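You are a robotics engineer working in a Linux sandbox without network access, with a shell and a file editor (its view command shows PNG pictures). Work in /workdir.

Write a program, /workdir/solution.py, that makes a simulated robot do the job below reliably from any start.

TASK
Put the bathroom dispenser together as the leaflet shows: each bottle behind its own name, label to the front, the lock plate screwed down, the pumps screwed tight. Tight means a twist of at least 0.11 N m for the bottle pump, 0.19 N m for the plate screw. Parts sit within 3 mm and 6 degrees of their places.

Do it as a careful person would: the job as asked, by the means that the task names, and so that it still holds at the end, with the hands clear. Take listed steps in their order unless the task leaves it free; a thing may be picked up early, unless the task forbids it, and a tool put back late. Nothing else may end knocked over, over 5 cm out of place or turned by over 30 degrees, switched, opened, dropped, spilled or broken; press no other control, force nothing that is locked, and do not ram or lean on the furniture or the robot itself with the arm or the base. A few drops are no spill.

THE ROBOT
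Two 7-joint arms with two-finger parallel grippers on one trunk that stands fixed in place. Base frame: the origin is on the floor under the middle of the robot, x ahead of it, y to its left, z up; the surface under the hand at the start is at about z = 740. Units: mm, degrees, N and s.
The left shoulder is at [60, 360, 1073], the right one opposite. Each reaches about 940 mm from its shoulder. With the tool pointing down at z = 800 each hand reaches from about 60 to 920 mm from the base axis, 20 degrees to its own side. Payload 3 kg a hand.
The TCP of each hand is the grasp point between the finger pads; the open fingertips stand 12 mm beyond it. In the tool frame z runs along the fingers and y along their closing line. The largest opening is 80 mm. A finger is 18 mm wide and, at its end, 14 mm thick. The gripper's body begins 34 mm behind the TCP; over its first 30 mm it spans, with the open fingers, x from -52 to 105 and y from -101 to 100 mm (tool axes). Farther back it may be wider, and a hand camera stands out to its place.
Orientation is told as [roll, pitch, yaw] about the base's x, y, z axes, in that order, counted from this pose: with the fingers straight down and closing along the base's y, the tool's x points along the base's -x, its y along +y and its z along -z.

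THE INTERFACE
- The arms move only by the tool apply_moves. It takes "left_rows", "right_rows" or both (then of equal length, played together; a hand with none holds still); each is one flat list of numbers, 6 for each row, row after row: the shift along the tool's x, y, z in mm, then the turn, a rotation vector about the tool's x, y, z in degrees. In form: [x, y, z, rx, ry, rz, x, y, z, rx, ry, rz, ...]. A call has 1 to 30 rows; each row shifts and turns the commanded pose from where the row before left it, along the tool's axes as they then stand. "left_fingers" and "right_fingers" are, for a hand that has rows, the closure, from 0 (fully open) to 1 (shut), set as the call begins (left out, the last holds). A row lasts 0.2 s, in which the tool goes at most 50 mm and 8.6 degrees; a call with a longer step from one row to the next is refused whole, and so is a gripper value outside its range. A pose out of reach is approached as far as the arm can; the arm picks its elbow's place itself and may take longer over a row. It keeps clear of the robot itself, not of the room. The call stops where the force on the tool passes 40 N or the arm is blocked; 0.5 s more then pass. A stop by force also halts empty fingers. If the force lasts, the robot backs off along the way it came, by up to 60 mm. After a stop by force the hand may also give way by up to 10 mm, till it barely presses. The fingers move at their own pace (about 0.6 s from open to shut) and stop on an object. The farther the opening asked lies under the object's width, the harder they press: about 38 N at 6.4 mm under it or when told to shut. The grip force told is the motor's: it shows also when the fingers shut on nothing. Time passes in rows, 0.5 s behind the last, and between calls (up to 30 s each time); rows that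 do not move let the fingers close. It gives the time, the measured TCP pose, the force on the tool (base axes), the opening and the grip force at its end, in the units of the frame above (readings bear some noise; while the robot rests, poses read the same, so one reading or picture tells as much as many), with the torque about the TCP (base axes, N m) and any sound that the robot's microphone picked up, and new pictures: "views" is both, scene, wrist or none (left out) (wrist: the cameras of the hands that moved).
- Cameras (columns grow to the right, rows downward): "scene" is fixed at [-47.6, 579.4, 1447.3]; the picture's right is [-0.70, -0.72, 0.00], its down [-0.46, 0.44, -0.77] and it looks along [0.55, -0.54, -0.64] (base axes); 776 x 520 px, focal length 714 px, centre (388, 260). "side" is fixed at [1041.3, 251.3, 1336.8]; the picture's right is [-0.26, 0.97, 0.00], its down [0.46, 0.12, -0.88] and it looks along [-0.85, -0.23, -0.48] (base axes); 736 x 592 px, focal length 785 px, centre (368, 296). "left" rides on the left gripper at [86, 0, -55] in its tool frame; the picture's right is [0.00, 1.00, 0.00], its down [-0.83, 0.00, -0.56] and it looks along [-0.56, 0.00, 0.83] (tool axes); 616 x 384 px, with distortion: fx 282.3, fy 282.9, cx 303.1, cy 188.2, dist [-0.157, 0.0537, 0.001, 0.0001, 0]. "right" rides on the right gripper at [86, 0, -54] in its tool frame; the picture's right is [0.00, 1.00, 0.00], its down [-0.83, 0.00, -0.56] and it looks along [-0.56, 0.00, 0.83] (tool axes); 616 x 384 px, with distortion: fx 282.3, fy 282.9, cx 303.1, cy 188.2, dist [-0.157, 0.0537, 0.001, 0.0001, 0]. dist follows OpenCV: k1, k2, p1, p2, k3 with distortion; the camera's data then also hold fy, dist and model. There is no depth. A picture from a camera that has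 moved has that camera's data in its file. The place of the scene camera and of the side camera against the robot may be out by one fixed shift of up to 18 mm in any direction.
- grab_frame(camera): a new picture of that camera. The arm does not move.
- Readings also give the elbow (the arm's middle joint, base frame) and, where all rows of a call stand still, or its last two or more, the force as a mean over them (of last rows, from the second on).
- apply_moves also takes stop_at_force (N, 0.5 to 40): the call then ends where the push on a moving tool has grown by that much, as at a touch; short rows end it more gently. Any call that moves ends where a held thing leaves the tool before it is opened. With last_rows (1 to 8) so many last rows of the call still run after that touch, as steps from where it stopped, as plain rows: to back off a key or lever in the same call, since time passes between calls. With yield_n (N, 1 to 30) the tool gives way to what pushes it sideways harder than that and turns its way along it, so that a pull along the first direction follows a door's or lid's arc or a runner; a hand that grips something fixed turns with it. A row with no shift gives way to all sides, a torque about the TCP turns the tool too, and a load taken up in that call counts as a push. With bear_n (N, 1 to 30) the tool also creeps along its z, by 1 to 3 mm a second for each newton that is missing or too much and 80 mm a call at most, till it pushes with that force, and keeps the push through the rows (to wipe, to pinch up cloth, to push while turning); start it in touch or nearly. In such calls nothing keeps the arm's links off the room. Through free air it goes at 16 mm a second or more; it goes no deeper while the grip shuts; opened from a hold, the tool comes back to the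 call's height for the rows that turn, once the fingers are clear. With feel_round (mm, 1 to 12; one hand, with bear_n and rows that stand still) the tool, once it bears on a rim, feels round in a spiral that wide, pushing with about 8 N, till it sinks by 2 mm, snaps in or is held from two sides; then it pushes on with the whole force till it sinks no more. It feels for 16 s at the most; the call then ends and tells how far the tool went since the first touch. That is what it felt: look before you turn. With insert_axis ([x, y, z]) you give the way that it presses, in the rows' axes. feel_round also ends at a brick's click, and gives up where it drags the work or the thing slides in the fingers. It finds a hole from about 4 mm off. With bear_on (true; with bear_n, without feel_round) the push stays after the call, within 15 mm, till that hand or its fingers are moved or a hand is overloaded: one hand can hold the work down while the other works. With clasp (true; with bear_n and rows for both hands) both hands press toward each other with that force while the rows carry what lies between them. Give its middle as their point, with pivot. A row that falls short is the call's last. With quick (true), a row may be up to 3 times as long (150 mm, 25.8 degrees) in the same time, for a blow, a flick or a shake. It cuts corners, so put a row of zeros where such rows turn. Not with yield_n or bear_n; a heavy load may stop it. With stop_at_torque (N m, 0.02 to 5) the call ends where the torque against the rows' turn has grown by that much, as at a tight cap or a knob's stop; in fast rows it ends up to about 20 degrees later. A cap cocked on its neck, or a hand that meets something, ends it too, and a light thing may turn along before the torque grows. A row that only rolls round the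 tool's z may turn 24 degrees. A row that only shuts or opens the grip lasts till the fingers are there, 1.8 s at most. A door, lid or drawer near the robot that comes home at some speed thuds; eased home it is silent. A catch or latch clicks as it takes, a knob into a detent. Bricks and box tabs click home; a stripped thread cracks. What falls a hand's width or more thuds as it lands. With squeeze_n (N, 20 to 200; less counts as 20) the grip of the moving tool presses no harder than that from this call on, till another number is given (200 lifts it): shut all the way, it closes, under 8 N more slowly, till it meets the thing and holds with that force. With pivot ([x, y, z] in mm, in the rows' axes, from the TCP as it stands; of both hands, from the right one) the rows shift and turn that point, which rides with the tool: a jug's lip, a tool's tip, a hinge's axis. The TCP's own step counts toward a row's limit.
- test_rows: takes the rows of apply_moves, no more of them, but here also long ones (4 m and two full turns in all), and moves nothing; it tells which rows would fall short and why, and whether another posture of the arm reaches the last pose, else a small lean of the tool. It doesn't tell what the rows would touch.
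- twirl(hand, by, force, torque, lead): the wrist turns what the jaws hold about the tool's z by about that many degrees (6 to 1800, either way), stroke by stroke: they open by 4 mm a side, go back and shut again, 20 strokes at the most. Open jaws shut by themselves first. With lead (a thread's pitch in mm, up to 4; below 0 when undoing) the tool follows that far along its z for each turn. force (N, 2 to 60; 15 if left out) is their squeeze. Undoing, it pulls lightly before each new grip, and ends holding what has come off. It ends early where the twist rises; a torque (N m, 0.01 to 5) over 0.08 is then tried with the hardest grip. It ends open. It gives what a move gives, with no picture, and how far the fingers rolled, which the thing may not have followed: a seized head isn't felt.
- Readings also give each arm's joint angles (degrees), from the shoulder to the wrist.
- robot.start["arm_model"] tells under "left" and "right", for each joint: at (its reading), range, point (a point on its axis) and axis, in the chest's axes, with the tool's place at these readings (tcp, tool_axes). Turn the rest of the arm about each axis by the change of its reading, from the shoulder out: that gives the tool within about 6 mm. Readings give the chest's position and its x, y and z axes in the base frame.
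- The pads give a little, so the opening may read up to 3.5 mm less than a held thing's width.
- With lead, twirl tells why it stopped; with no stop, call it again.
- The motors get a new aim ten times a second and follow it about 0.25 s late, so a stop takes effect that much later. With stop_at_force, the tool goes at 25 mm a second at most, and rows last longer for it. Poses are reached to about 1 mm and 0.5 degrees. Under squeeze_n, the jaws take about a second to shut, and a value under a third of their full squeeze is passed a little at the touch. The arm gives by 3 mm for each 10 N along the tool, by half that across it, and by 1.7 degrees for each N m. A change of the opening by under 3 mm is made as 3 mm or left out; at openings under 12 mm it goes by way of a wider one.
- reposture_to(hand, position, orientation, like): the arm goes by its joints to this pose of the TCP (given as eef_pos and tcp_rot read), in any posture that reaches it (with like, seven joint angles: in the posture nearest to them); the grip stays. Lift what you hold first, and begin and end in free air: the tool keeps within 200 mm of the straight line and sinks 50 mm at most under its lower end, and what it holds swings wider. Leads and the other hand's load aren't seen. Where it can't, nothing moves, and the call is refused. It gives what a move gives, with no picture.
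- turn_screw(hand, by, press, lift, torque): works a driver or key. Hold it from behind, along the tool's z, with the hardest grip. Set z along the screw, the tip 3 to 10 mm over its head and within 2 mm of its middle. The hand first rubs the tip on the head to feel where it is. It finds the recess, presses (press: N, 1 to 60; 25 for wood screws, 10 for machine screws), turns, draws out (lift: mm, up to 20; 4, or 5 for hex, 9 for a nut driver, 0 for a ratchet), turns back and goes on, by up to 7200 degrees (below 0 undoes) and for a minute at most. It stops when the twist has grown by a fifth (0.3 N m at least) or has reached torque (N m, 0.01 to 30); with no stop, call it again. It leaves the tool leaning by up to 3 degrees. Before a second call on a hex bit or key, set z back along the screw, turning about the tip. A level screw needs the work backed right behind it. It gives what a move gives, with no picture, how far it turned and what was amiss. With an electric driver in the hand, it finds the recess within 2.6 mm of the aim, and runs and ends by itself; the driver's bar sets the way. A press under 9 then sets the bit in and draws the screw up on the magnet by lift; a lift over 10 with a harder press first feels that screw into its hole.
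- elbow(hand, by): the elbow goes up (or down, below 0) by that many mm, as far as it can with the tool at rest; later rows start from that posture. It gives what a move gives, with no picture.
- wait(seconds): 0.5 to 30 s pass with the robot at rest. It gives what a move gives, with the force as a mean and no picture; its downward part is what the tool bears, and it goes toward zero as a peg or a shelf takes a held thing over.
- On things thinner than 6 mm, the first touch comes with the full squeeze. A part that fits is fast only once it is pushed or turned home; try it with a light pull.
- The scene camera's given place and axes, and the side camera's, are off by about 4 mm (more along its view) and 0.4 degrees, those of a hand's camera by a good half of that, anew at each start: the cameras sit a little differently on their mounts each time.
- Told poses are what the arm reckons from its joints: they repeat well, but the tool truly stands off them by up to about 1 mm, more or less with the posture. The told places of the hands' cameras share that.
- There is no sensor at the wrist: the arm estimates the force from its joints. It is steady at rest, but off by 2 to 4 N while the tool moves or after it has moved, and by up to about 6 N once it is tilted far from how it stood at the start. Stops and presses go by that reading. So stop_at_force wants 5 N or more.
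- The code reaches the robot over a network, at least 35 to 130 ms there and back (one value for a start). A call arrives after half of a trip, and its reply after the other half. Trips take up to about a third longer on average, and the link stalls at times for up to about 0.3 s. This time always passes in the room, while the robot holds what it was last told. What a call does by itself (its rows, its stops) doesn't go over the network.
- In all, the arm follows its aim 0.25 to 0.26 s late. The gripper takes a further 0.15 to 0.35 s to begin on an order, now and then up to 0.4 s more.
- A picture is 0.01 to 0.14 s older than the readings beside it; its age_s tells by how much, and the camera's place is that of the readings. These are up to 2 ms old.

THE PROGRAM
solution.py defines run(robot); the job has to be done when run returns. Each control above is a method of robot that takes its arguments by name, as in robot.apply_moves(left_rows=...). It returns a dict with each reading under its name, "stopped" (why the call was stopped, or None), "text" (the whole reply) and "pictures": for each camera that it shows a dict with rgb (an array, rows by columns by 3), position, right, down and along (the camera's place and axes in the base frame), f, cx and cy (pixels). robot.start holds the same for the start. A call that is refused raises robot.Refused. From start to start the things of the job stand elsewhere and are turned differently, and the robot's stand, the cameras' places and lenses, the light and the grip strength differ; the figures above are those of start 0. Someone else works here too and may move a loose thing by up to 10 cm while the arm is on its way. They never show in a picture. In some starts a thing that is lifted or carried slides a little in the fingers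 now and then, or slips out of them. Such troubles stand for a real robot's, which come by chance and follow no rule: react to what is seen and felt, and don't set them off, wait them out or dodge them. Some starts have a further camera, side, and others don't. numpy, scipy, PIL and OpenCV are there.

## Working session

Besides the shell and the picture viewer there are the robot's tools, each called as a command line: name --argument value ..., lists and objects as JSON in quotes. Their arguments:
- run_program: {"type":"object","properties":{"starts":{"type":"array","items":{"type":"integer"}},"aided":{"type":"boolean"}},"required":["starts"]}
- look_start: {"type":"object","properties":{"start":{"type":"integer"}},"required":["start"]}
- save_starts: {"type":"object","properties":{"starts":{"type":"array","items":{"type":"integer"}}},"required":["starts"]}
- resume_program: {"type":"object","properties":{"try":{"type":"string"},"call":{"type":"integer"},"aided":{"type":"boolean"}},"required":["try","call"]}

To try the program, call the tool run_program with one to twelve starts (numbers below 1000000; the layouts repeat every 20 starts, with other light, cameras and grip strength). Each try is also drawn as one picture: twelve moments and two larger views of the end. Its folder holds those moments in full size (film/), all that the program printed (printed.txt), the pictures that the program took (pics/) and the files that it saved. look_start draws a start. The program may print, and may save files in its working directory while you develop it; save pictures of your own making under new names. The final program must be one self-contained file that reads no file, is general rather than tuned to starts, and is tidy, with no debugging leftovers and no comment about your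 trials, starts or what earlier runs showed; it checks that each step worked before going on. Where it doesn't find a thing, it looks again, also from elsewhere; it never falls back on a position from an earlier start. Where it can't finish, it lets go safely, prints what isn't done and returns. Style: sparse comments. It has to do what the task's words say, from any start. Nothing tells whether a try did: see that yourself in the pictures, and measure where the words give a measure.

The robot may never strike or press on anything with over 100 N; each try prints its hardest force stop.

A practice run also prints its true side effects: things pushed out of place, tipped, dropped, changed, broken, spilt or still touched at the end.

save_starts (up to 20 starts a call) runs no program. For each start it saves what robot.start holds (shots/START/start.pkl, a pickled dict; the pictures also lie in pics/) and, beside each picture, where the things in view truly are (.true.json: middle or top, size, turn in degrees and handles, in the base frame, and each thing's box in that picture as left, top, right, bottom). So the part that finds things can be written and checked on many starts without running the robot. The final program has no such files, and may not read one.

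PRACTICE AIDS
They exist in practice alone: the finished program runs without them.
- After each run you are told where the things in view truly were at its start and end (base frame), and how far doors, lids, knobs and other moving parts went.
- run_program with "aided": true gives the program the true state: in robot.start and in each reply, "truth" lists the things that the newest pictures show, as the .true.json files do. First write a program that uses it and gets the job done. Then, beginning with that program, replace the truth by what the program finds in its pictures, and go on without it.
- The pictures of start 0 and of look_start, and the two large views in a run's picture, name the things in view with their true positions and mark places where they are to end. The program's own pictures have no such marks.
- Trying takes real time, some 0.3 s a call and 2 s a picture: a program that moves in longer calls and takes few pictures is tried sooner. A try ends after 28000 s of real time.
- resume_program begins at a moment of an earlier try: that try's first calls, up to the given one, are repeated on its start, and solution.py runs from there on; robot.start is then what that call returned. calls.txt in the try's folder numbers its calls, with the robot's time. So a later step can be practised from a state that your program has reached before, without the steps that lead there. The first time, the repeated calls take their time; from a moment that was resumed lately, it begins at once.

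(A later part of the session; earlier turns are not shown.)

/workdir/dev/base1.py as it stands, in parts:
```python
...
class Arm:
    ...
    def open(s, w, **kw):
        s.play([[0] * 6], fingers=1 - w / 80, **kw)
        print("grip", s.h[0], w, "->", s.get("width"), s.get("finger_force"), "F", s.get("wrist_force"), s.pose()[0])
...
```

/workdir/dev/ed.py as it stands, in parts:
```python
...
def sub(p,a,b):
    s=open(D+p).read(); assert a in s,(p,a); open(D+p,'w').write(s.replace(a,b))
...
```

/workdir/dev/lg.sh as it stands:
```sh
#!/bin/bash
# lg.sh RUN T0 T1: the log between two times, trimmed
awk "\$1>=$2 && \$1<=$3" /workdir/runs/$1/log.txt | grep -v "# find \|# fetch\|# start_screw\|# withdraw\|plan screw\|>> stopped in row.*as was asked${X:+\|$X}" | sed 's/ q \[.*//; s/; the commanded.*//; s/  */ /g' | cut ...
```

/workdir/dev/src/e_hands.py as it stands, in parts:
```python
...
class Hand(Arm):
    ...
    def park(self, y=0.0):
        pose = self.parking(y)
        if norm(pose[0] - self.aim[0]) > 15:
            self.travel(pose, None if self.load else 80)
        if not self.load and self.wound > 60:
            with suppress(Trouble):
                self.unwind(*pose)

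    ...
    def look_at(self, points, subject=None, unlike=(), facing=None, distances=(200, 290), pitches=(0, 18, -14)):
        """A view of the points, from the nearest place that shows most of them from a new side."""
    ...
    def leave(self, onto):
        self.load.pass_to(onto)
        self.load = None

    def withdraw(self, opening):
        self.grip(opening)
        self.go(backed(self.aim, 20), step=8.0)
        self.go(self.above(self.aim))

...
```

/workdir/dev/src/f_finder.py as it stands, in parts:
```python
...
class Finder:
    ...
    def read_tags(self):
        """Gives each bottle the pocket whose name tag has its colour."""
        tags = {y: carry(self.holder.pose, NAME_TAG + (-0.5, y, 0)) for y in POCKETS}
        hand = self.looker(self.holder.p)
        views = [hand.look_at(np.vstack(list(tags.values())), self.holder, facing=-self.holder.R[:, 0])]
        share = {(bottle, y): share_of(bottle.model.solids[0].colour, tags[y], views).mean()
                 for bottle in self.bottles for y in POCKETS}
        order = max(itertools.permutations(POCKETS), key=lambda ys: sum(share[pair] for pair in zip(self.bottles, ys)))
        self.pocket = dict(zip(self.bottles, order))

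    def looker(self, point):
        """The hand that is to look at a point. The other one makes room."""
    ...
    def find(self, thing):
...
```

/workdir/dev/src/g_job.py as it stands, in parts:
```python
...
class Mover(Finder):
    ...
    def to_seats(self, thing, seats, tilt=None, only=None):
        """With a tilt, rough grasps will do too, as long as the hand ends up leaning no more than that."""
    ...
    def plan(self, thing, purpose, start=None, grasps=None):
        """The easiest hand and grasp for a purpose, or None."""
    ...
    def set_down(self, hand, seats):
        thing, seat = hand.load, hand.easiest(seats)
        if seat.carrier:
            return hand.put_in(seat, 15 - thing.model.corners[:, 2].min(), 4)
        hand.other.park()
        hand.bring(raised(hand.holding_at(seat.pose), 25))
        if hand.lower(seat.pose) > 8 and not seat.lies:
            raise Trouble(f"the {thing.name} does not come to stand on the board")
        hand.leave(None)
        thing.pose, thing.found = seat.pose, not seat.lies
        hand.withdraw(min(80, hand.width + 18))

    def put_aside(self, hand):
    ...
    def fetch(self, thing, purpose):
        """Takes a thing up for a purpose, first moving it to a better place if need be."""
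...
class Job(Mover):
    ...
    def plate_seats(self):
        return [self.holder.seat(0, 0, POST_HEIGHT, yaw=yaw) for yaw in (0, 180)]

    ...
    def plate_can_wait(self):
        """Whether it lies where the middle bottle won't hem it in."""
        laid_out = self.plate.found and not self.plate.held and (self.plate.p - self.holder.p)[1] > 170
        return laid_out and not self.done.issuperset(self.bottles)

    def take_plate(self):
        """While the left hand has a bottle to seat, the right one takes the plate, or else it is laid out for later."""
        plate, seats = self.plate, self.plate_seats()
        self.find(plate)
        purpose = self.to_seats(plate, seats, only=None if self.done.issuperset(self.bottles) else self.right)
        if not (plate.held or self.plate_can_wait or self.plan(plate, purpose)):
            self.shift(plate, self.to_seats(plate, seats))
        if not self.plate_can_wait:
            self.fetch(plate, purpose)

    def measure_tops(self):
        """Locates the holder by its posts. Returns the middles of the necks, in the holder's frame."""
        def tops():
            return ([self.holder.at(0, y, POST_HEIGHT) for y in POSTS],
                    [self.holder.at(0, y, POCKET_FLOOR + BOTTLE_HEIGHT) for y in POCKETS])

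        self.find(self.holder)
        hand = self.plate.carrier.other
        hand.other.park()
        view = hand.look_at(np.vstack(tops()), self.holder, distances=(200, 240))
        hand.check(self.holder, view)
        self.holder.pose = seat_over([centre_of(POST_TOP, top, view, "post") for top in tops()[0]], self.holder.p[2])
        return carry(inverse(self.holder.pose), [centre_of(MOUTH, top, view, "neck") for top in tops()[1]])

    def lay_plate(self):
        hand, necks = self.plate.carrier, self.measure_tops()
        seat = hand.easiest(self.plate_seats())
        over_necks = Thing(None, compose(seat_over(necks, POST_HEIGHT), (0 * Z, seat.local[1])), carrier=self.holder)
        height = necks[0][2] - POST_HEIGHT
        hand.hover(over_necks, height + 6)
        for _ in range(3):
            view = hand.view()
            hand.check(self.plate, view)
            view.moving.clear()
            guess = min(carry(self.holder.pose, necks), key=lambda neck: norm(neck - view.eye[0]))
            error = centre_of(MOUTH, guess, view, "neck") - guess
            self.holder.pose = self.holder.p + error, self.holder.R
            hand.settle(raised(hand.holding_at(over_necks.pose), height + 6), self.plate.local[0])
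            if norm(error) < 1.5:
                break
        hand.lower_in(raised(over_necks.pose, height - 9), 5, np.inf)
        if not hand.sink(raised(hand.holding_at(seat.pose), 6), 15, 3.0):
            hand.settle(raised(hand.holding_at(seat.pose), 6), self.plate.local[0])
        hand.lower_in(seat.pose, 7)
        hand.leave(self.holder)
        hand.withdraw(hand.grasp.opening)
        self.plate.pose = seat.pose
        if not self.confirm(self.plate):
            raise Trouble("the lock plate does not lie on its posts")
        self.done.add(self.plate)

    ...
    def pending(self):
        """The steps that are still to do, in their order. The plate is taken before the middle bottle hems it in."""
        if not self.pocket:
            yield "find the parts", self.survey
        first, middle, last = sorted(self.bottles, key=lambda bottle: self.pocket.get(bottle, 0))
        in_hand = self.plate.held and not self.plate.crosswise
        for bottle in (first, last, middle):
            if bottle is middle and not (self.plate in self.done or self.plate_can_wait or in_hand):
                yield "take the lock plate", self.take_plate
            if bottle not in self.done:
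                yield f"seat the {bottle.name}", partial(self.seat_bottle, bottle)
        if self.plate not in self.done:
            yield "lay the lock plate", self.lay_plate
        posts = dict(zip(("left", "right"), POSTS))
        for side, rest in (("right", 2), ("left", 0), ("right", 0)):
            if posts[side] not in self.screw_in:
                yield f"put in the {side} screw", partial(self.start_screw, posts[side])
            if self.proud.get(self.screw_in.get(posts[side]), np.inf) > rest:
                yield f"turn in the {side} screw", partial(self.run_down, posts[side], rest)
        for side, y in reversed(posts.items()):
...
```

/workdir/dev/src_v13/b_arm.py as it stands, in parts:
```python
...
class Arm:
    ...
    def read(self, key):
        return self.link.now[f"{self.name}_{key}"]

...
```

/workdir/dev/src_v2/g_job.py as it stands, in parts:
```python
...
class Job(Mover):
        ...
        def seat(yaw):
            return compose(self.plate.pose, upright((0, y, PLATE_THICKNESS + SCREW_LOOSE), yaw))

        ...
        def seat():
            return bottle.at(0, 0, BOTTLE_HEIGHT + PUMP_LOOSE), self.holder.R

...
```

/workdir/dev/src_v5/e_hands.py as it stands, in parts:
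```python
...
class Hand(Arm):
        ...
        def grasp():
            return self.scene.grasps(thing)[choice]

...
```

```bash
cd /workdir; cp -r dev/src dev/src_v14; python - <<'E'
exec(open('/workdir/dev/ed.py').read())
sub('g_job.py', "thing.pose, thing.found = seat.pose, not seat.lies\n", "thing.pose, thing.found = seat.pose, not seat.lies and thing is not self.plate\n")
sub('g_job.py', """            hand.leave(None)
            hand.withdraw(plan.grasp.opening)
            self.find(plate)""", """            hand.leave(None)
            hand.withdraw(plan.grasp.opening)
            plate.found = False
            self.find(plate)""")
sub('g_job.py', """        laid_out = self.plate.found and not self.plate.held and (self.plate.p - self.holder.p)[1] > 170
        return laid_out and not self.done.issuperset(self.bottles)
""", """        return self.plate.found and not self.plate.held and (self.plate.p - self.holder.p)[1] > 170
""")
sub('g_job.py', "purpose = self.to_seats(plate, seats, only=None if self.done.issuperset(self.bottles) else self.right)", "purpose = self.to_seats(plate, seats, only=self.right)")
sub('g_job.py', """        hand = self.plate.carrier.other
        hand.other.park()
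        view = hand.look_at(np.vstack(tops())""", """        hand = self.looker(self.holder.p)
        view = hand.look_at(np.vstack(tops())""")
sub('g_job.py', """        hand, necks = self.plate.carrier, self.measure_tops()
""", """        necks = self.measure_tops()
        self.find(self.plate)
        hand = self.fetch(self.plate, self.to_seats(self.plate, self.plate_seats()))
""")
sub('g_job.py', """        for bottle in (first, last, middle):
            if bottle is middle and not (self.plate in self.done or self.plate_can_wait or in_hand):
                yield "take the lock plate", self.take_plate
            if bottle not in self.done:
                yield f"seat the {bottle.name}", partial(self.seat_bottle, bottle)
""", """        for bottle in (bottle for bottle in (first, last, middle) if bottle not in self.done):
            if bottle is middle and not (in_hand or self.plate_can_wait):
                yield "take the lock plate", self.take_plate
            yield f"seat the {bottle.name}", partial(self.seat_bottle, bottle)
""")
E
cat dev/ed.py; X="settle" W=170 dev/lg.sh 066_start90 640 770 | head -70
```

```text
D='/workdir/dev/src/'
def sub(p,a,b):
    s=open(D+p).read(); assert a in s,(p,a); open(D+p,'w').write(s.replace(a,b))
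def between(p,a,b,new):
    s=open(D+p).read(); i=s.index(a); j=s.index(b,i+1) if b else len(s); open(D+p,'w').write(s[:i]+new+s[j:])
 640 view 84 right [ 452.5 -300.1 964. ] [0.1, 17.9, 0.0]
 646 view 85 right [ 500.3 -299.1 950.5] [0.2, -14.0, 179.9]
 650 view 86 right [ 422.4 -378.2 950.8] [0.0, -13.7, 89.8]
 650 # spot lock plate call 336
 650 fit lock plate m0.48 v84,85,86 [ 416.6 -308.5 761.8] yaw 74.4 tilt 0.0 d [-1.6 2.6 0. ] 0.6 | err 1.6 0.5 5.3 tyaw 74 tilt 163
 650 fit lock plate m0.55 v84,85,86 [ 413.7 -309.3 749.8] yaw 74.2 tilt 0.0 d [-1.7 -1.1 0. ] 0.8 | err -1.3 -0.3 -6.7 tyaw 74 tilt 163
 650 fit lock plate m1.00 v84,85,86 [ 414.9 -310.3 756.4] yaw 74.4 tilt 16.4 d [-3.4 0.7 -5.4] 16.4 | err 0.1 -0.6 -0.2 tyaw 74 tilt 163
 675 view 87 right [ 437.1 -282.6 932.1] [-0.2, 18.2, 60.1]
 675 fit lock plate m0.53 v87 [ 416.3 -309. 749.8] yaw 75.0 tilt 0.0 d [2.6 0.3 0. ] 0.8 | err 1.3 0.0 -6.7 tyaw 74 tilt 163
 675 plan lock plate None 0.0s
 675 # shift lock plate call 338
 675 plan lock plate None 0.0s
 675 # shift lock plate call 338
 675 plan lock plate None 0.0s
 675 # sweep lock plate call 338
 675 # push lock plate call 338
 693 view 88 right [ 560.4 -368.1 929.7] [0.1, -0.2, 67.8]
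 693 fit lock plate m0.49 v88 [ 414.3 -308.7 749.8] yaw 75.5 tilt 0.0 d [-2. 0.3 0. ] 0.5 | err -0.7 0.3 -6.7 tyaw 74 tilt 163
 698 sink -> False r [ 560.7 -368. 769.9] [0.1, 0.1, 67.4] F [-0.9, 1.7, 0.0] Tz 0.21 w 0.0
 700 sink -> False r [ 560.9 -368. 763.3] [0.1, 0.1, 67.4] F [-1.2, 1.6, -0.2] Tz 0.18 w 0.0
 702 sink -> False r [ 529.1 -355.1 763.6] [0.1, 0.1, 67.4] F [0.8, 1.4, -0.2] Tz 0.07 w 0.0
 708 view 89 right [ 422.2 -299. 961.1] [-0.1, 17.9, -0.1]
 708 fit lock plate m0.81 v89 [ 390.8 -298.7 749.8] yaw 74.5 tilt 0.0 d [ 4.2 -1.7 0. ] 1.1 | err -0.2 0.3 -5.7 tyaw 74 tilt 165
 708 fit lock plate m0.87 v89 [ 323.5 -280. 749.8] yaw 74.4 tilt 0.0 d [ 0.1 -0. 0. ] 0.1 | err -67.5 19.0 -5.7 tyaw 74 tilt 165
 708 plan lock plate None 0.0s
 708 PRINT Could not take the lock plate: no hand can get at the lock plate.
 722 view 90 right [452.4 -53.6 931.6] [0.2, -13.9, 0.0]
 722 fit holder m0.72 v90 [513.1 -50. 749.8] yaw 0.1 tilt 0.0 d [ 0.4 -0.1 0. ] 0.1 | err 0.1 0.0 1.8 tyaw 0 tilt 0
 722 ===== take the lock plate call 362
 722 # take_plate call 362
 725 view 91 right [ 426.5 -299.8 961.1] [-0.1, 17.7, -0.2]
 725 fit lock plate m0.80 v91 [ 390.9 -299. 749.8] yaw 74.5 tilt 0.0 d [ 0.1 -0.3 0. ] 0.0 | err -0.1 0.0 -5.7 tyaw 74 tilt 165
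 725 fit lock plate m0.92 v91 [ 323.1 -280.1 749.8] yaw 74.4 tilt 0.0 d [-0.3 0.1 0. ] 0.0 | err -67.9 18.9 -5.7 tyaw 74 tilt 165
 725 plan lock plate None 0.0s
 725 # shift lock plate call 364
 725 plan lock plate None 0.0s
 725 # shift lock plate call 364
 725 plan lock plate None 0.0s
 725 # sweep lock plate call 364
 725 # push lock plate call 364
 753 view 92 right [ 530.6 -357.1 931.9] [0.1, -20.0, 157.7]
 753 fit lock plate m0.63 v92 [ 386.8 -297.6 749.8] yaw 74.9 tilt 0.0 d [-4.1 1.4 0. ] 0.4 | err -4.2 1.4 -5.7 tyaw 74 tilt 165
 758 sink -> False r [ 531.2 -356.8 772.4] [0.1, -20.0, 157.7] F [0.7, -0.4, -0.9] Tz 0.12 w 0.0
 760 sink -> False r [ 530.9 -356.7 766.5] [0.1, -20.0, 157.7] F [-0.1, 2.0, 1.3] Tz 0.23 w 0.0
 762 sink -> False r [ 499.3 -344. 766.4] [0.1, -20.0, 157.7] F [1.4, 1.5, 0.5] Tz 0.25 w 0.0
 766 view 93 right [ 439.3 -331.2 945.1] [-0.1, -14.1, 149.9]
 766 fit lock plate m0.47 v93 [ 360.8 -289.7 749.8] yaw 76.5 tilt 0.0 d [ 1.6 -3.2 0. ] 1.7 | err -1.2 1.3 -5.7 tyaw 76 tilt 166
 766 fit lock plate m0.50 v93 [ 427.8 -305.3 749.8] yaw 77.1 tilt 0.0 d [-14.6 4. 0. ] 0.6 | err 65.8 -14.3 -5.7 tyaw 76 tilt 166
 766 plan lock plate None 0.0s
 766 PRINT Could not take the lock plate: no hand can get at the lock plate.
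```

```bash
cd /workdir; cat dev/src/dbg.py; cat dev/lab.py; cat dev/ck.py; cat dev/show.py
```

```text
import pickle, builtins, time as _time, os, traceback
np.set_printoptions(suppress=True, precision=1, linewidth=220)
_print = builtins.print
DBG = dict(link=None, truth={}, n=0, job=None, quiet=0)
def log(*a):
    with open("log.txt", "a") as f: _print("%4.0f" % DBG["t"] if "t" in DBG else "", *a, file=f)
def print(*a):
    log("PRINT", *a); _print(*a)
_call = Link.call
def _logged(self, control, **a):
    DBG["link"] = self; DBG["calls"] = DBG.get("calls", 0) + 1
    r = _call(self, control, **a); DBG["t"] = r["time"]
    for l in r["text"].split("\n"):
        if l and not l.startswith(("time", "left_", "right_", "chest", "left joints", "right joints", "stops so far")) and "picture" not in l: log("   >>", l[:130])
    if r.get("pictures") and r.get("truth"): DBG["truth"] = r["truth"]
    return r
Link.call = _logged
TNAME = {"board": "board", "holder": "holder", "lock plate": "lock plate", "screwdriver": "driver", "screw": "plate screw", "pump": "pump"}
def vs_truth(t):
    key = TNAME.get(t.name, t.name.split()[0])
    c = t.middle if t.name != "board" else t.p
    T = [q for q in DBG["truth"] if key in q["name"]]
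    if not T: return ""
    q = min(T, key=lambda q: norm(vec(*q["centre"]) - c)); e = c - q["centre"]
    if t.name == "board": e[2] = 0
    return "| err %5.1f %5.1f %5.1f tyaw %d tilt %d" % (*e, wrap(q["yaw"] + 90), q["tilt"])
def tilt_of(t): return np.degrees(np.arccos(np.clip(t.R[2, 2], -1, 1)))
_fit = fit
def fit(thing, views, *a, **k):
    p0, R0 = thing.pose
    m = _fit(thing, views, *a, **k)
    key = (id(thing), getattr(views[0], "n", 0)); prev = DBG.get("lastfit", (None, 0)); DBG["lastfit"] = key, max(m, prev[1]) if prev[0] == key else m
    if not thing.name or prev[0] == key and m <= prev[1] + 0.01: return m
    log("  fit %-10s m%.2f v%s" % (thing.name[:10], m, ",".join(str(getattr(v, "n", "?")) for v in views)), thing.p, "yaw %.1f tilt %.1f" % (heading(thing.R[:, 2]) if thing.lies else thing.yaw, tilt_of(thing)), "d", thing.p - p0, "%.1f" % norm(rotvec_of(thing.R @ R0.T)), "HELD" if thing.held else "", vs_truth(thing))
    with open("fits.pkl", "ab") as f: pickle.dump(dict(views=[v.n for v in views], name=thing.name, before=(p0, R0), after=thing.pose, match=m, held=thing.carrier.name if thing.held else None, error=views[0].lens.error, t=DBG.get("t"),
        others=[(o.name, o.pose) for o in DBG["job"].scene.resting(thing)], truth=DBG["truth"]), f)
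    return m
_fit_area = fit_area
def fit_area(thing, views, others):
    p0, R0 = thing.pose; m = _fit_area(thing, views, others)
    if m > 0.3 or thing.found: log("  area %-10s m%.2f v%s" % (thing.name[:10], m, ",".join(str(v.n) for v in views)), thing.p, "yaw %.0f tilt %.0f" % (heading(thing.R[:, 2]), tilt_of(thing)), vs_truth(thing))
    with open("fits.pkl", "ab") as f: pickle.dump(dict(views=[v.n for v in views], name=thing.name, before=(p0, R0), after=thing.pose, match=m, held=None, error=views[0].lens.error, t=DBG.get("t"),
        others=[(o.name, o.pose) for o in others], truth=DBG["truth"]), f)
    return m
_view = Hand.view
def _v(self):
    v = _view(self); DBG["n"] += 1; v.n = DBG["n"]; pic = dict(self.link.now["pictures"][self.name])
    cv2.imwrite("v%03d.png" % v.n, pic.pop("rgb")[:, :, ::-1])
    pickle.dump(dict(pic=pic, arm=self.name, tool=self.pose, width=self.width, mount=self.lens.mount, wood=self.lens.wood, error=self.lens.error, truth=self.link.now.get("truth"), other=(self.other.pose, self.other.width),
        loads=[(h.load.name, h.load.pose) for h in (self, self.other) if h.load]), open("v%03d.pkl" % v.n, "wb"))
    log(" view", v.n, self.name, self.pose[0], self.read("tcp_rot"), "q", np.round(self.read("joint angles")).astype(int), "elb", np.round(self.read("elbow")).astype(int))
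    return v
Hand.view = _v
def st(arm, tag=""):
    log(tag, arm.name[0], arm.pose[0], arm.read("tcp_rot"), "F", arm.read("wrist_force"), "Tz", arm.read("torque")[2], "w", arm.width)
def traced(cls, *names, state=False):
    for name in names:
        def wrap_(f, name=name):
            def g(self, *a, **k):
                if not state: log("#", name, *[getattr(x, "name", "") for x in a], "call", DBG.get("calls"))
                r = f(self, *a, **k)
                if state: st(self, "  %s -> %s" % (name, np.round(r, 1) if isinstance(r, float) else r))
                return r
            return g
        if hasattr(cls, name): setattr(cls, name, wrap_(getattr(cls, name)))
_init = Finder.__init__
def _i(self, link):
    DBG["job"] = self; _init(self, link)
Finder.__init__ = _i
_faces = Finder.faces
def _f(self, b, views):
    r = _faces(self, b, views); log("  faces", b.name, "yaw %.0f" % b.yaw, {k: round(v, 2) for k, v in r.items()}, vs_truth(b)); return r
Finder.faces = _f
traced(Finder, "survey", "calibrate", "find", "spot", "read_label", "read_tags")
traced(Hand, "pick", "push", "hover", "withdraw", "find_load")
traced(Hand, "close_on", "lower", "is_caught", state=True)
traced(Arm, "sink", "settle", state=True)
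traced(Mover, "hand_over", "set_down", "fetch", "shift", "sweep", "gather", "shed", "shed", "stand_up", "put_aside")
traced(Job, "seat_bottle", "lay_plate", "take_plate", "take_driver", "return_driver", "start_screw", "run_down", "tighten_screw", "set_pump", "tighten_pump")
def describe(thing, g):
    p, R = grip_on(thing, g); s = "yaw %.0f" % swing_twist(R)[1]
    if g.rough: s += " z%.0f lean%.0f open%.0f" % (g.pose[0][2], np.degrees(np.arcsin(-g.pose[1][2, 2])), g.opening)
    if g.start: s += " skew%.0f off%.0f" % (norm(rotvec_of(g.start[1] @ g.pose[1].T)), norm(g.start[0] - g.pose[0]))
    return s
_plan = Mover.plan
def _p(self, thing, *a, **k):
    t0 = _time.process_time(); r = _plan(self, thing, *a, **k)
    if len(a) > 1 or k: return r
    log("  plan", thing.name, r and ("%.2f" % r.cost, r.hand.name, describe(thing, r.grasp)), "%.1fs" % (_time.process_time() - t0)); return r
Mover.plan = _p

import io, base64
def _shared():
    d = {k: v for k, v in globals().items() if isinstance(v, (type, Model)) and getattr(v, "__module__", None) == Job.__module__ or isinstance(v, Model)}
    d.update({"B" + k: v for k, v in BOTTLES.items()}); return d
def checkpoint(job, name):
    log("=====", name, "call", DBG.get("calls"))
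    ids = {id(v): k for k, v in _shared().items()}; link = job.left.link; ids[id(link.robot)] = "robot"; ids[id(link.now)] = "now"
    class P(pickle.Pickler):
        def persistent_id(self, o): return ids.get(id(o))
    with open("state%03d.pkl" % DBG.get("calls", 0), "wb") as f: P(f).dump((job, DBG["n"], DBG.get("calls", 0)))
def restore(robot, blob):
    d = dict(_shared(), robot=robot, now=robot.start)
    class U(pickle.Unpickler):
        def persistent_load(self, k): return d[k]
    job, DBG["n"], DBG["calls"] = U(io.BytesIO(base64.b64decode(blob))).load(); DBG["job"] = job
    for t in job.scene.things: t.__dict__.setdefault("phantoms", []); t.__dict__.setdefault("support", 0)
    for h in job.hands: h.__dict__.setdefault("misses", []); h.__dict__.setdefault("strained", False)
    job.__dict__.setdefault("proud", {s: 0 for s in job.__dict__.get("snug", ())}); job.__dict__.setdefault("redone", Counter())
    if job.driver_home: job.driver_home.model = DRIVER
    return job
_pending = Job.pending
def _pe(self):
    for name, step in _pending(self):
        yield name, (lambda name=name, step=step: (checkpoint(self, name), _tb(step)()))
def _tb(f):
    def g(*a, **k):
        try: return f(*a, **k)
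        except Trouble: raise
        except Exception:
            log("PRINT BUG", traceback.format_exc()); raise
    return g
Job.pending = _pe; Job.recover = _tb(Job.recover)
_grip = Arm.grip
def _gr(self, opening, squeeze=None):
    w = _grip(self, opening, squeeze)
    if opening == 0 and squeeze and squeeze != 20 or opening == 0 and squeeze and sys._getframe(1).f_code.co_name == "close_on": log("  shut w", w)
    return w
import sys
Arm.grip = _gr
def after(cls, name, fn):
    f = getattr(cls, name)
    def g(self, *a, **k):
        r = f(self, *a, **k); fn(self, r, *a); return r
    setattr(cls, name, g)
after(Job, "feel_head", lambda j, r, h, s, y: log("proud %.1f" % r, vs_truth(s)))
after(Job, "turn_pump", lambda j, r, h, p, a: log("@ stroke", h.name[0], "%.0f left %.0f" % (a, j.to_turn[p]), r if r is None else "twist %.2f" % r))
after(Finder, "read_nozzle", lambda j, r, p: log("@ lag %.1f" % r, vs_truth(p)))
after(Job, "stroke", lambda j, r, h, idle: log("@ drive", h.name[0], r, "idle %.2f" % idle, vs_truth(min(j.screws, key=lambda s: norm(s.p - h.pose[0])))))
after(Arm, "nudge", lambda h, r, *a: log("@ nudge %.2f" % r))
_re = Arm.raise_elbow
def _r(self):
    n, q, e = DBG.get("calls"), self.read("joint angles"), self.read("elbow"); _re(self)
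    if DBG.get("calls") != n: log("@ elbow", self.name, np.round(q), e[2], "->", np.round(self.read("joint angles")), self.read("elbow")[2])
Arm.raise_elbow = _r
_uw = Arm.unwind
def _u(self, *a):
    q = self.read("joint angles"); _uw(self, *a); log("@ unwind", self.name, np.round(q), "->", np.round(self.read("joint angles")), np.round(self.pose[0]))
Arm.unwind = _u
after(Arm, "hoist", lambda h, r, *a: st(h, "hoist"))
_go = Arm.go
def _g(self, *goals, **k):
    if k.get("step") == 22.0: log("  low way", *[g[0] for g in goals])
    return _go(self, *goals, **k)
Arm.go = _g
STATE = None
def make_job(robot):
    return restore(robot, STATE) if STATE else Job(Link(robot))

# fault injection: DROPS = [(name, nth pick, travel mm)]
DROPS = []
_picks = Counter()
_close_on = Hand.close_on
def _co(self, thing, grasp):
    _close_on(self, thing, grasp)
    kind = thing.name.split()[-1]; _picks[kind] += 1
    DBG["drop" + self.name] = next((d for k, n, d in DROPS if k == kind and n == _picks[kind]), None)
Hand.close_on = _co
_play = Arm.play
def _pl(self, rows, opening=None, **options):
    left = DBG.get("drop" + self.name)
    if left is None or not self.load or options: return _play(self, rows, opening, **options)
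    run = np.cumsum([norm(r[:3]) for r in rows])
    if run[-1] < left:
        DBG["drop" + self.name] = left - run[-1]; return _play(self, rows, opening, **options)
    k = int(np.searchsorted(run, left)); DBG["drop" + self.name] = None
    if k > 1: _play(self, rows[:k - 1], opening)
    log("INJECT drop", self.load.name, self.load.middle)
    _play(self, (rows[max(k - 1, 0):] + [STILL] * 4)[:4], min(80, self.width + 14))
    _play(self, [STILL] * 4); _play(self, [STILL], 0); self.aim, self.aim_known = self.pose, False
    return "the held thing left the tool (injected)"
Arm.play = _pl
# offline bench: loads the sources and the views and fits that a dev run saved
import os; os.environ['OMP_NUM_THREADS']='1'; os.environ['OPENBLAS_NUM_THREADS']='1'
import glob, pickle, sys, time
import numpy as np
np.set_printoptions(suppress=True, precision=2, linewidth=220)
SRC = sorted(glob.glob('/workdir/dev/src/[a-z]_*.py'))
exec(compile(''.join(open(f).read() for f in SRC), 'src', 'exec'), globals())
def model_of(name):
    if name.endswith(' bottle'): return BOTTLES[name[:-7]]
    return {'board': BOARD, 'stands': FIXTURES, 'leaflet': LEAFLET, 'holder': HOLDER, 'lock plate': PLATE, 'screwdriver': DRIVER, 'screw': SCREW, 'pump': PUMP, 'post': POST_TOP, 'neck': MOUTH, 'screw hole': HOLE}[name]
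def rundir(r): return sorted(glob.glob(f'/workdir/runs/{r}*'))[-1] if '_' in str(r) else sorted(glob.glob(f'/workdir/runs/*_start{r}'))[-1]
def fits(run):
    out = []
    with open(rundir(run) + '/fits.pkl', 'rb') as f:
        while True:
            try: out.append(pickle.load(f))
            except EOFError: return out
def load(run, n, error=None, subject=None):
    d = pickle.load(open(f'{rundir(run)}/v{n:03d}.pkl', 'rb')); pic = dict(d['pic'], rgb=cv2.imread(f'{rundir(run)}/v{n:03d}.png')[:, :, ::-1].copy())
    lens = Lens(pic, d['tool']); lens.mount, lens.wood, lens.error = d['mount'], d['wood'], d['error'] if error is None else error
    moving = {Thing(gripper(round(d['other'][1])), d['other'][0]): d['other'][0]}
    for name, pose in d['loads']: moving[subject if subject is not None and subject.name == name else Thing(model_of(name), pose, name)] = pose
    v = View(pic, lens, d['tool'], d['width'], moving); v.raw, v.n, v.truth = pic['rgb'], n, d['truth']
    return v
def replay(run, f, when='after'):
    t = Thing(model_of(f['name']), f[when], f['name'])
    return t, [load(run, n, f['error'], t if f['held'] else None) for n in f['views']], [Thing(model_of(n), p, n) for n, p in f['others']]
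def grid(ims, cols, out, sc=1):
    H = max(i.shape[0] for i in ims); W = max(i.shape[1] for i in ims); rows = (len(ims) + cols - 1) // cols
    M = np.zeros((rows * (H + 2), cols * (W + 2), 3), np.uint8)
    for k, i in enumerate(ims):
        if i.ndim == 2: i = np.dstack([i] * 3)
        M[k // cols * (H + 2):k // cols * (H + 2) + i.shape[0], k % cols * (W + 2):k % cols * (W + 2) + i.shape[1]] = i
    if sc != 1: M = cv2.resize(M, None, fx=sc, fy=sc, interpolation=cv2.INTER_AREA if sc < 1 else cv2.INTER_CUBIC)
    cv2.imwrite('/workdir/viz/' + out, M[:, :, ::-1])
def draw(view, things, sc=2, crop=None, others=(), size=None, text='', gain=1):
    im = cv2.resize(np.uint8(np.clip(view.raw * float(gain), 0, 255)), None, fx=sc, fy=sc, interpolation=cv2.INTER_CUBIC)
    for t in things:
        P, n, tone = outline(t, view, [o for o in (*things, *others) if o is not t])
        for u, k in zip(view.project(carry(t.pose, P)), tone):
            cv2.circle(im, tuple(np.int32(((u + .5) * sc - .5) * 16)), 14, {0: (255, 0, 255), 1: (255, 0, 0), -1: (0, 255, 255), 2: (0, 255, 0), 3: (255, 0, 0)}[int(k)], -1, cv2.LINE_AA, 4)
    if crop is not None:
        u = np.int32(view.project(vec(*crop)) * sc); w, h = size or (300, 300)
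        im = np.pad(im, ((2000, 2000), (2000, 2000), (0, 0)))[2000 + u[1] - h // 2:2000 + u[1] + h // 2, 2000 + u[0] - w // 2:2000 + u[0] + w // 2]
    im = np.ascontiguousarray(im[::-1, ::-1])
    if text: cv2.putText(im, text, (3, 14), cv2.FONT_HERSHEY_SIMPLEX, 0.45, (255, 255, 255), 1, cv2.LINE_AA)
    return im
def classes(view):
    col = dict(wood=(150, 100, 40), table=(150, 220, 200), green=(0, 200, 0), orange=(255, 100, 0), yellow=(255, 255, 0), dark=(0, 0, 200), light=(255, 255, 255))
    return np.uint8(np.clip(sum(view.maps[k][..., None] * vec(*c) for k, c in col.items()), 0, 255) * (0.5 + 0.5 * view.open_area([])[..., None]))[::-1, ::-1]
def resid(thing, view, others=(), reach=2):
    p, o, t = outline(thing, view, others); px = view.project(carry(thing.pose, p)); off, s = nearest_edges(view, px, o, t, reach)
    return p, off * np.linalg.norm(carry(thing.pose, p) - view.eye[0], axis=1) / 282, s
# loads a checkpoint offline: job = ck('049_start37', 594)
exec(open('/workdir/dev/lab.py').read())
import io, json
def log(*a): pass
def st(*a): pass
def vs_truth(t): return ''
def ck(run, call):
    start = pickle.load(open('/workdir/shots/0/start.pkl', 'rb'))
    class Rb: pass
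    d = {k: v for k, v in globals().items() if isinstance(v, (type, Model))}; d.update({"B" + k: v for k, v in BOTTLES.items()}); d.update(robot=Rb(), now=dict(start))
    class U(pickle.Unpickler):
        def persistent_load(self, k): return d[k]
        def find_class(self, m, n): return globals()[n] if n in globals() and m not in ('collections', 'builtins') and not m.startswith('numpy') else super().find_class(m, n)
    job = U(open(f'{rundir(run)}/state{call:03d}.pkl', 'rb')).load()[0]
    for h in job.hands:
        p, R = h.aim; h.link.now.update({h.name + '_eef_pos': p, h.name + '_tcp_rot': Rotation.from_matrix(R @ DOWN).as_euler('xyz', degrees=True), h.name + '_joint angles': h.seed(p, R)})
    return job
def describe(thing, g):
    p, R = grip_on(thing, g); s = "at %s yaw %.0f" % (p.round(), swing_twist(R)[1])
    s += " z%.0f lean%.0f open%.0f cost%.1f" % (g.pose[0][2], np.degrees(np.arccos(-R[2, 2])), g.opening, g.cost)
    if g.start: s += " skew%.0f off%.0f" % (norm(rotvec_of(g.start[1] @ g.pose[1].T)), norm(g.start[0] - g.pose[0]))
    return s
# show.py run view[:name] ... : overlays of the fits made on those views
exec(open('/workdir/dev/lab.py').read())
run=sys.argv[1]; F=fits(run); ims=[]; sc=float(os.environ.get('SC',1)); size=os.environ.get('SIZE'); gain=float(os.environ.get('GAIN',1))
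for a in sys.argv[2:]:
    n,_,name=a.partition(':'); n=int(n)
    fs=[f for f in F if n in f['views'] and name in f['name']]
    if not fs: ims.append(draw(load(run,n),[],sc=sc,text=str(n),gain=gain)); continue
    last={f['name']:f for f in fs}; ts=[]; 
    held=[f for f in last.values() if f['held']]
    T={k:Thing(model_of(k),f['after'],k) for k,f in last.items()}
    v=load(run,n,fs[-1]['error'],T[held[0]['name']] if held else None)
    o=[Thing(model_of(k),p,k) for k,p in fs[-1]['others'] if k not in T or (k in('screw','pump'))]
    t=T[fs[-1]['name']]
    at=t.at(*eval(os.environ['AT'])) if 'AT' in os.environ else t.middle
    ims.append(draw(v,list(T.values()) if not os.environ.get('RAW') else [],sc=sc,others=o,crop=at if size else None,size=size and tuple(map(int,size.split('x'))),text='%d %s'%(n,' '.join('%s %.2f'%(k[:6],f['match']) for k,f in last.items())),gain=gain))
grid(ims,int(os.environ.get('COLS',2)),'m1.png')
```

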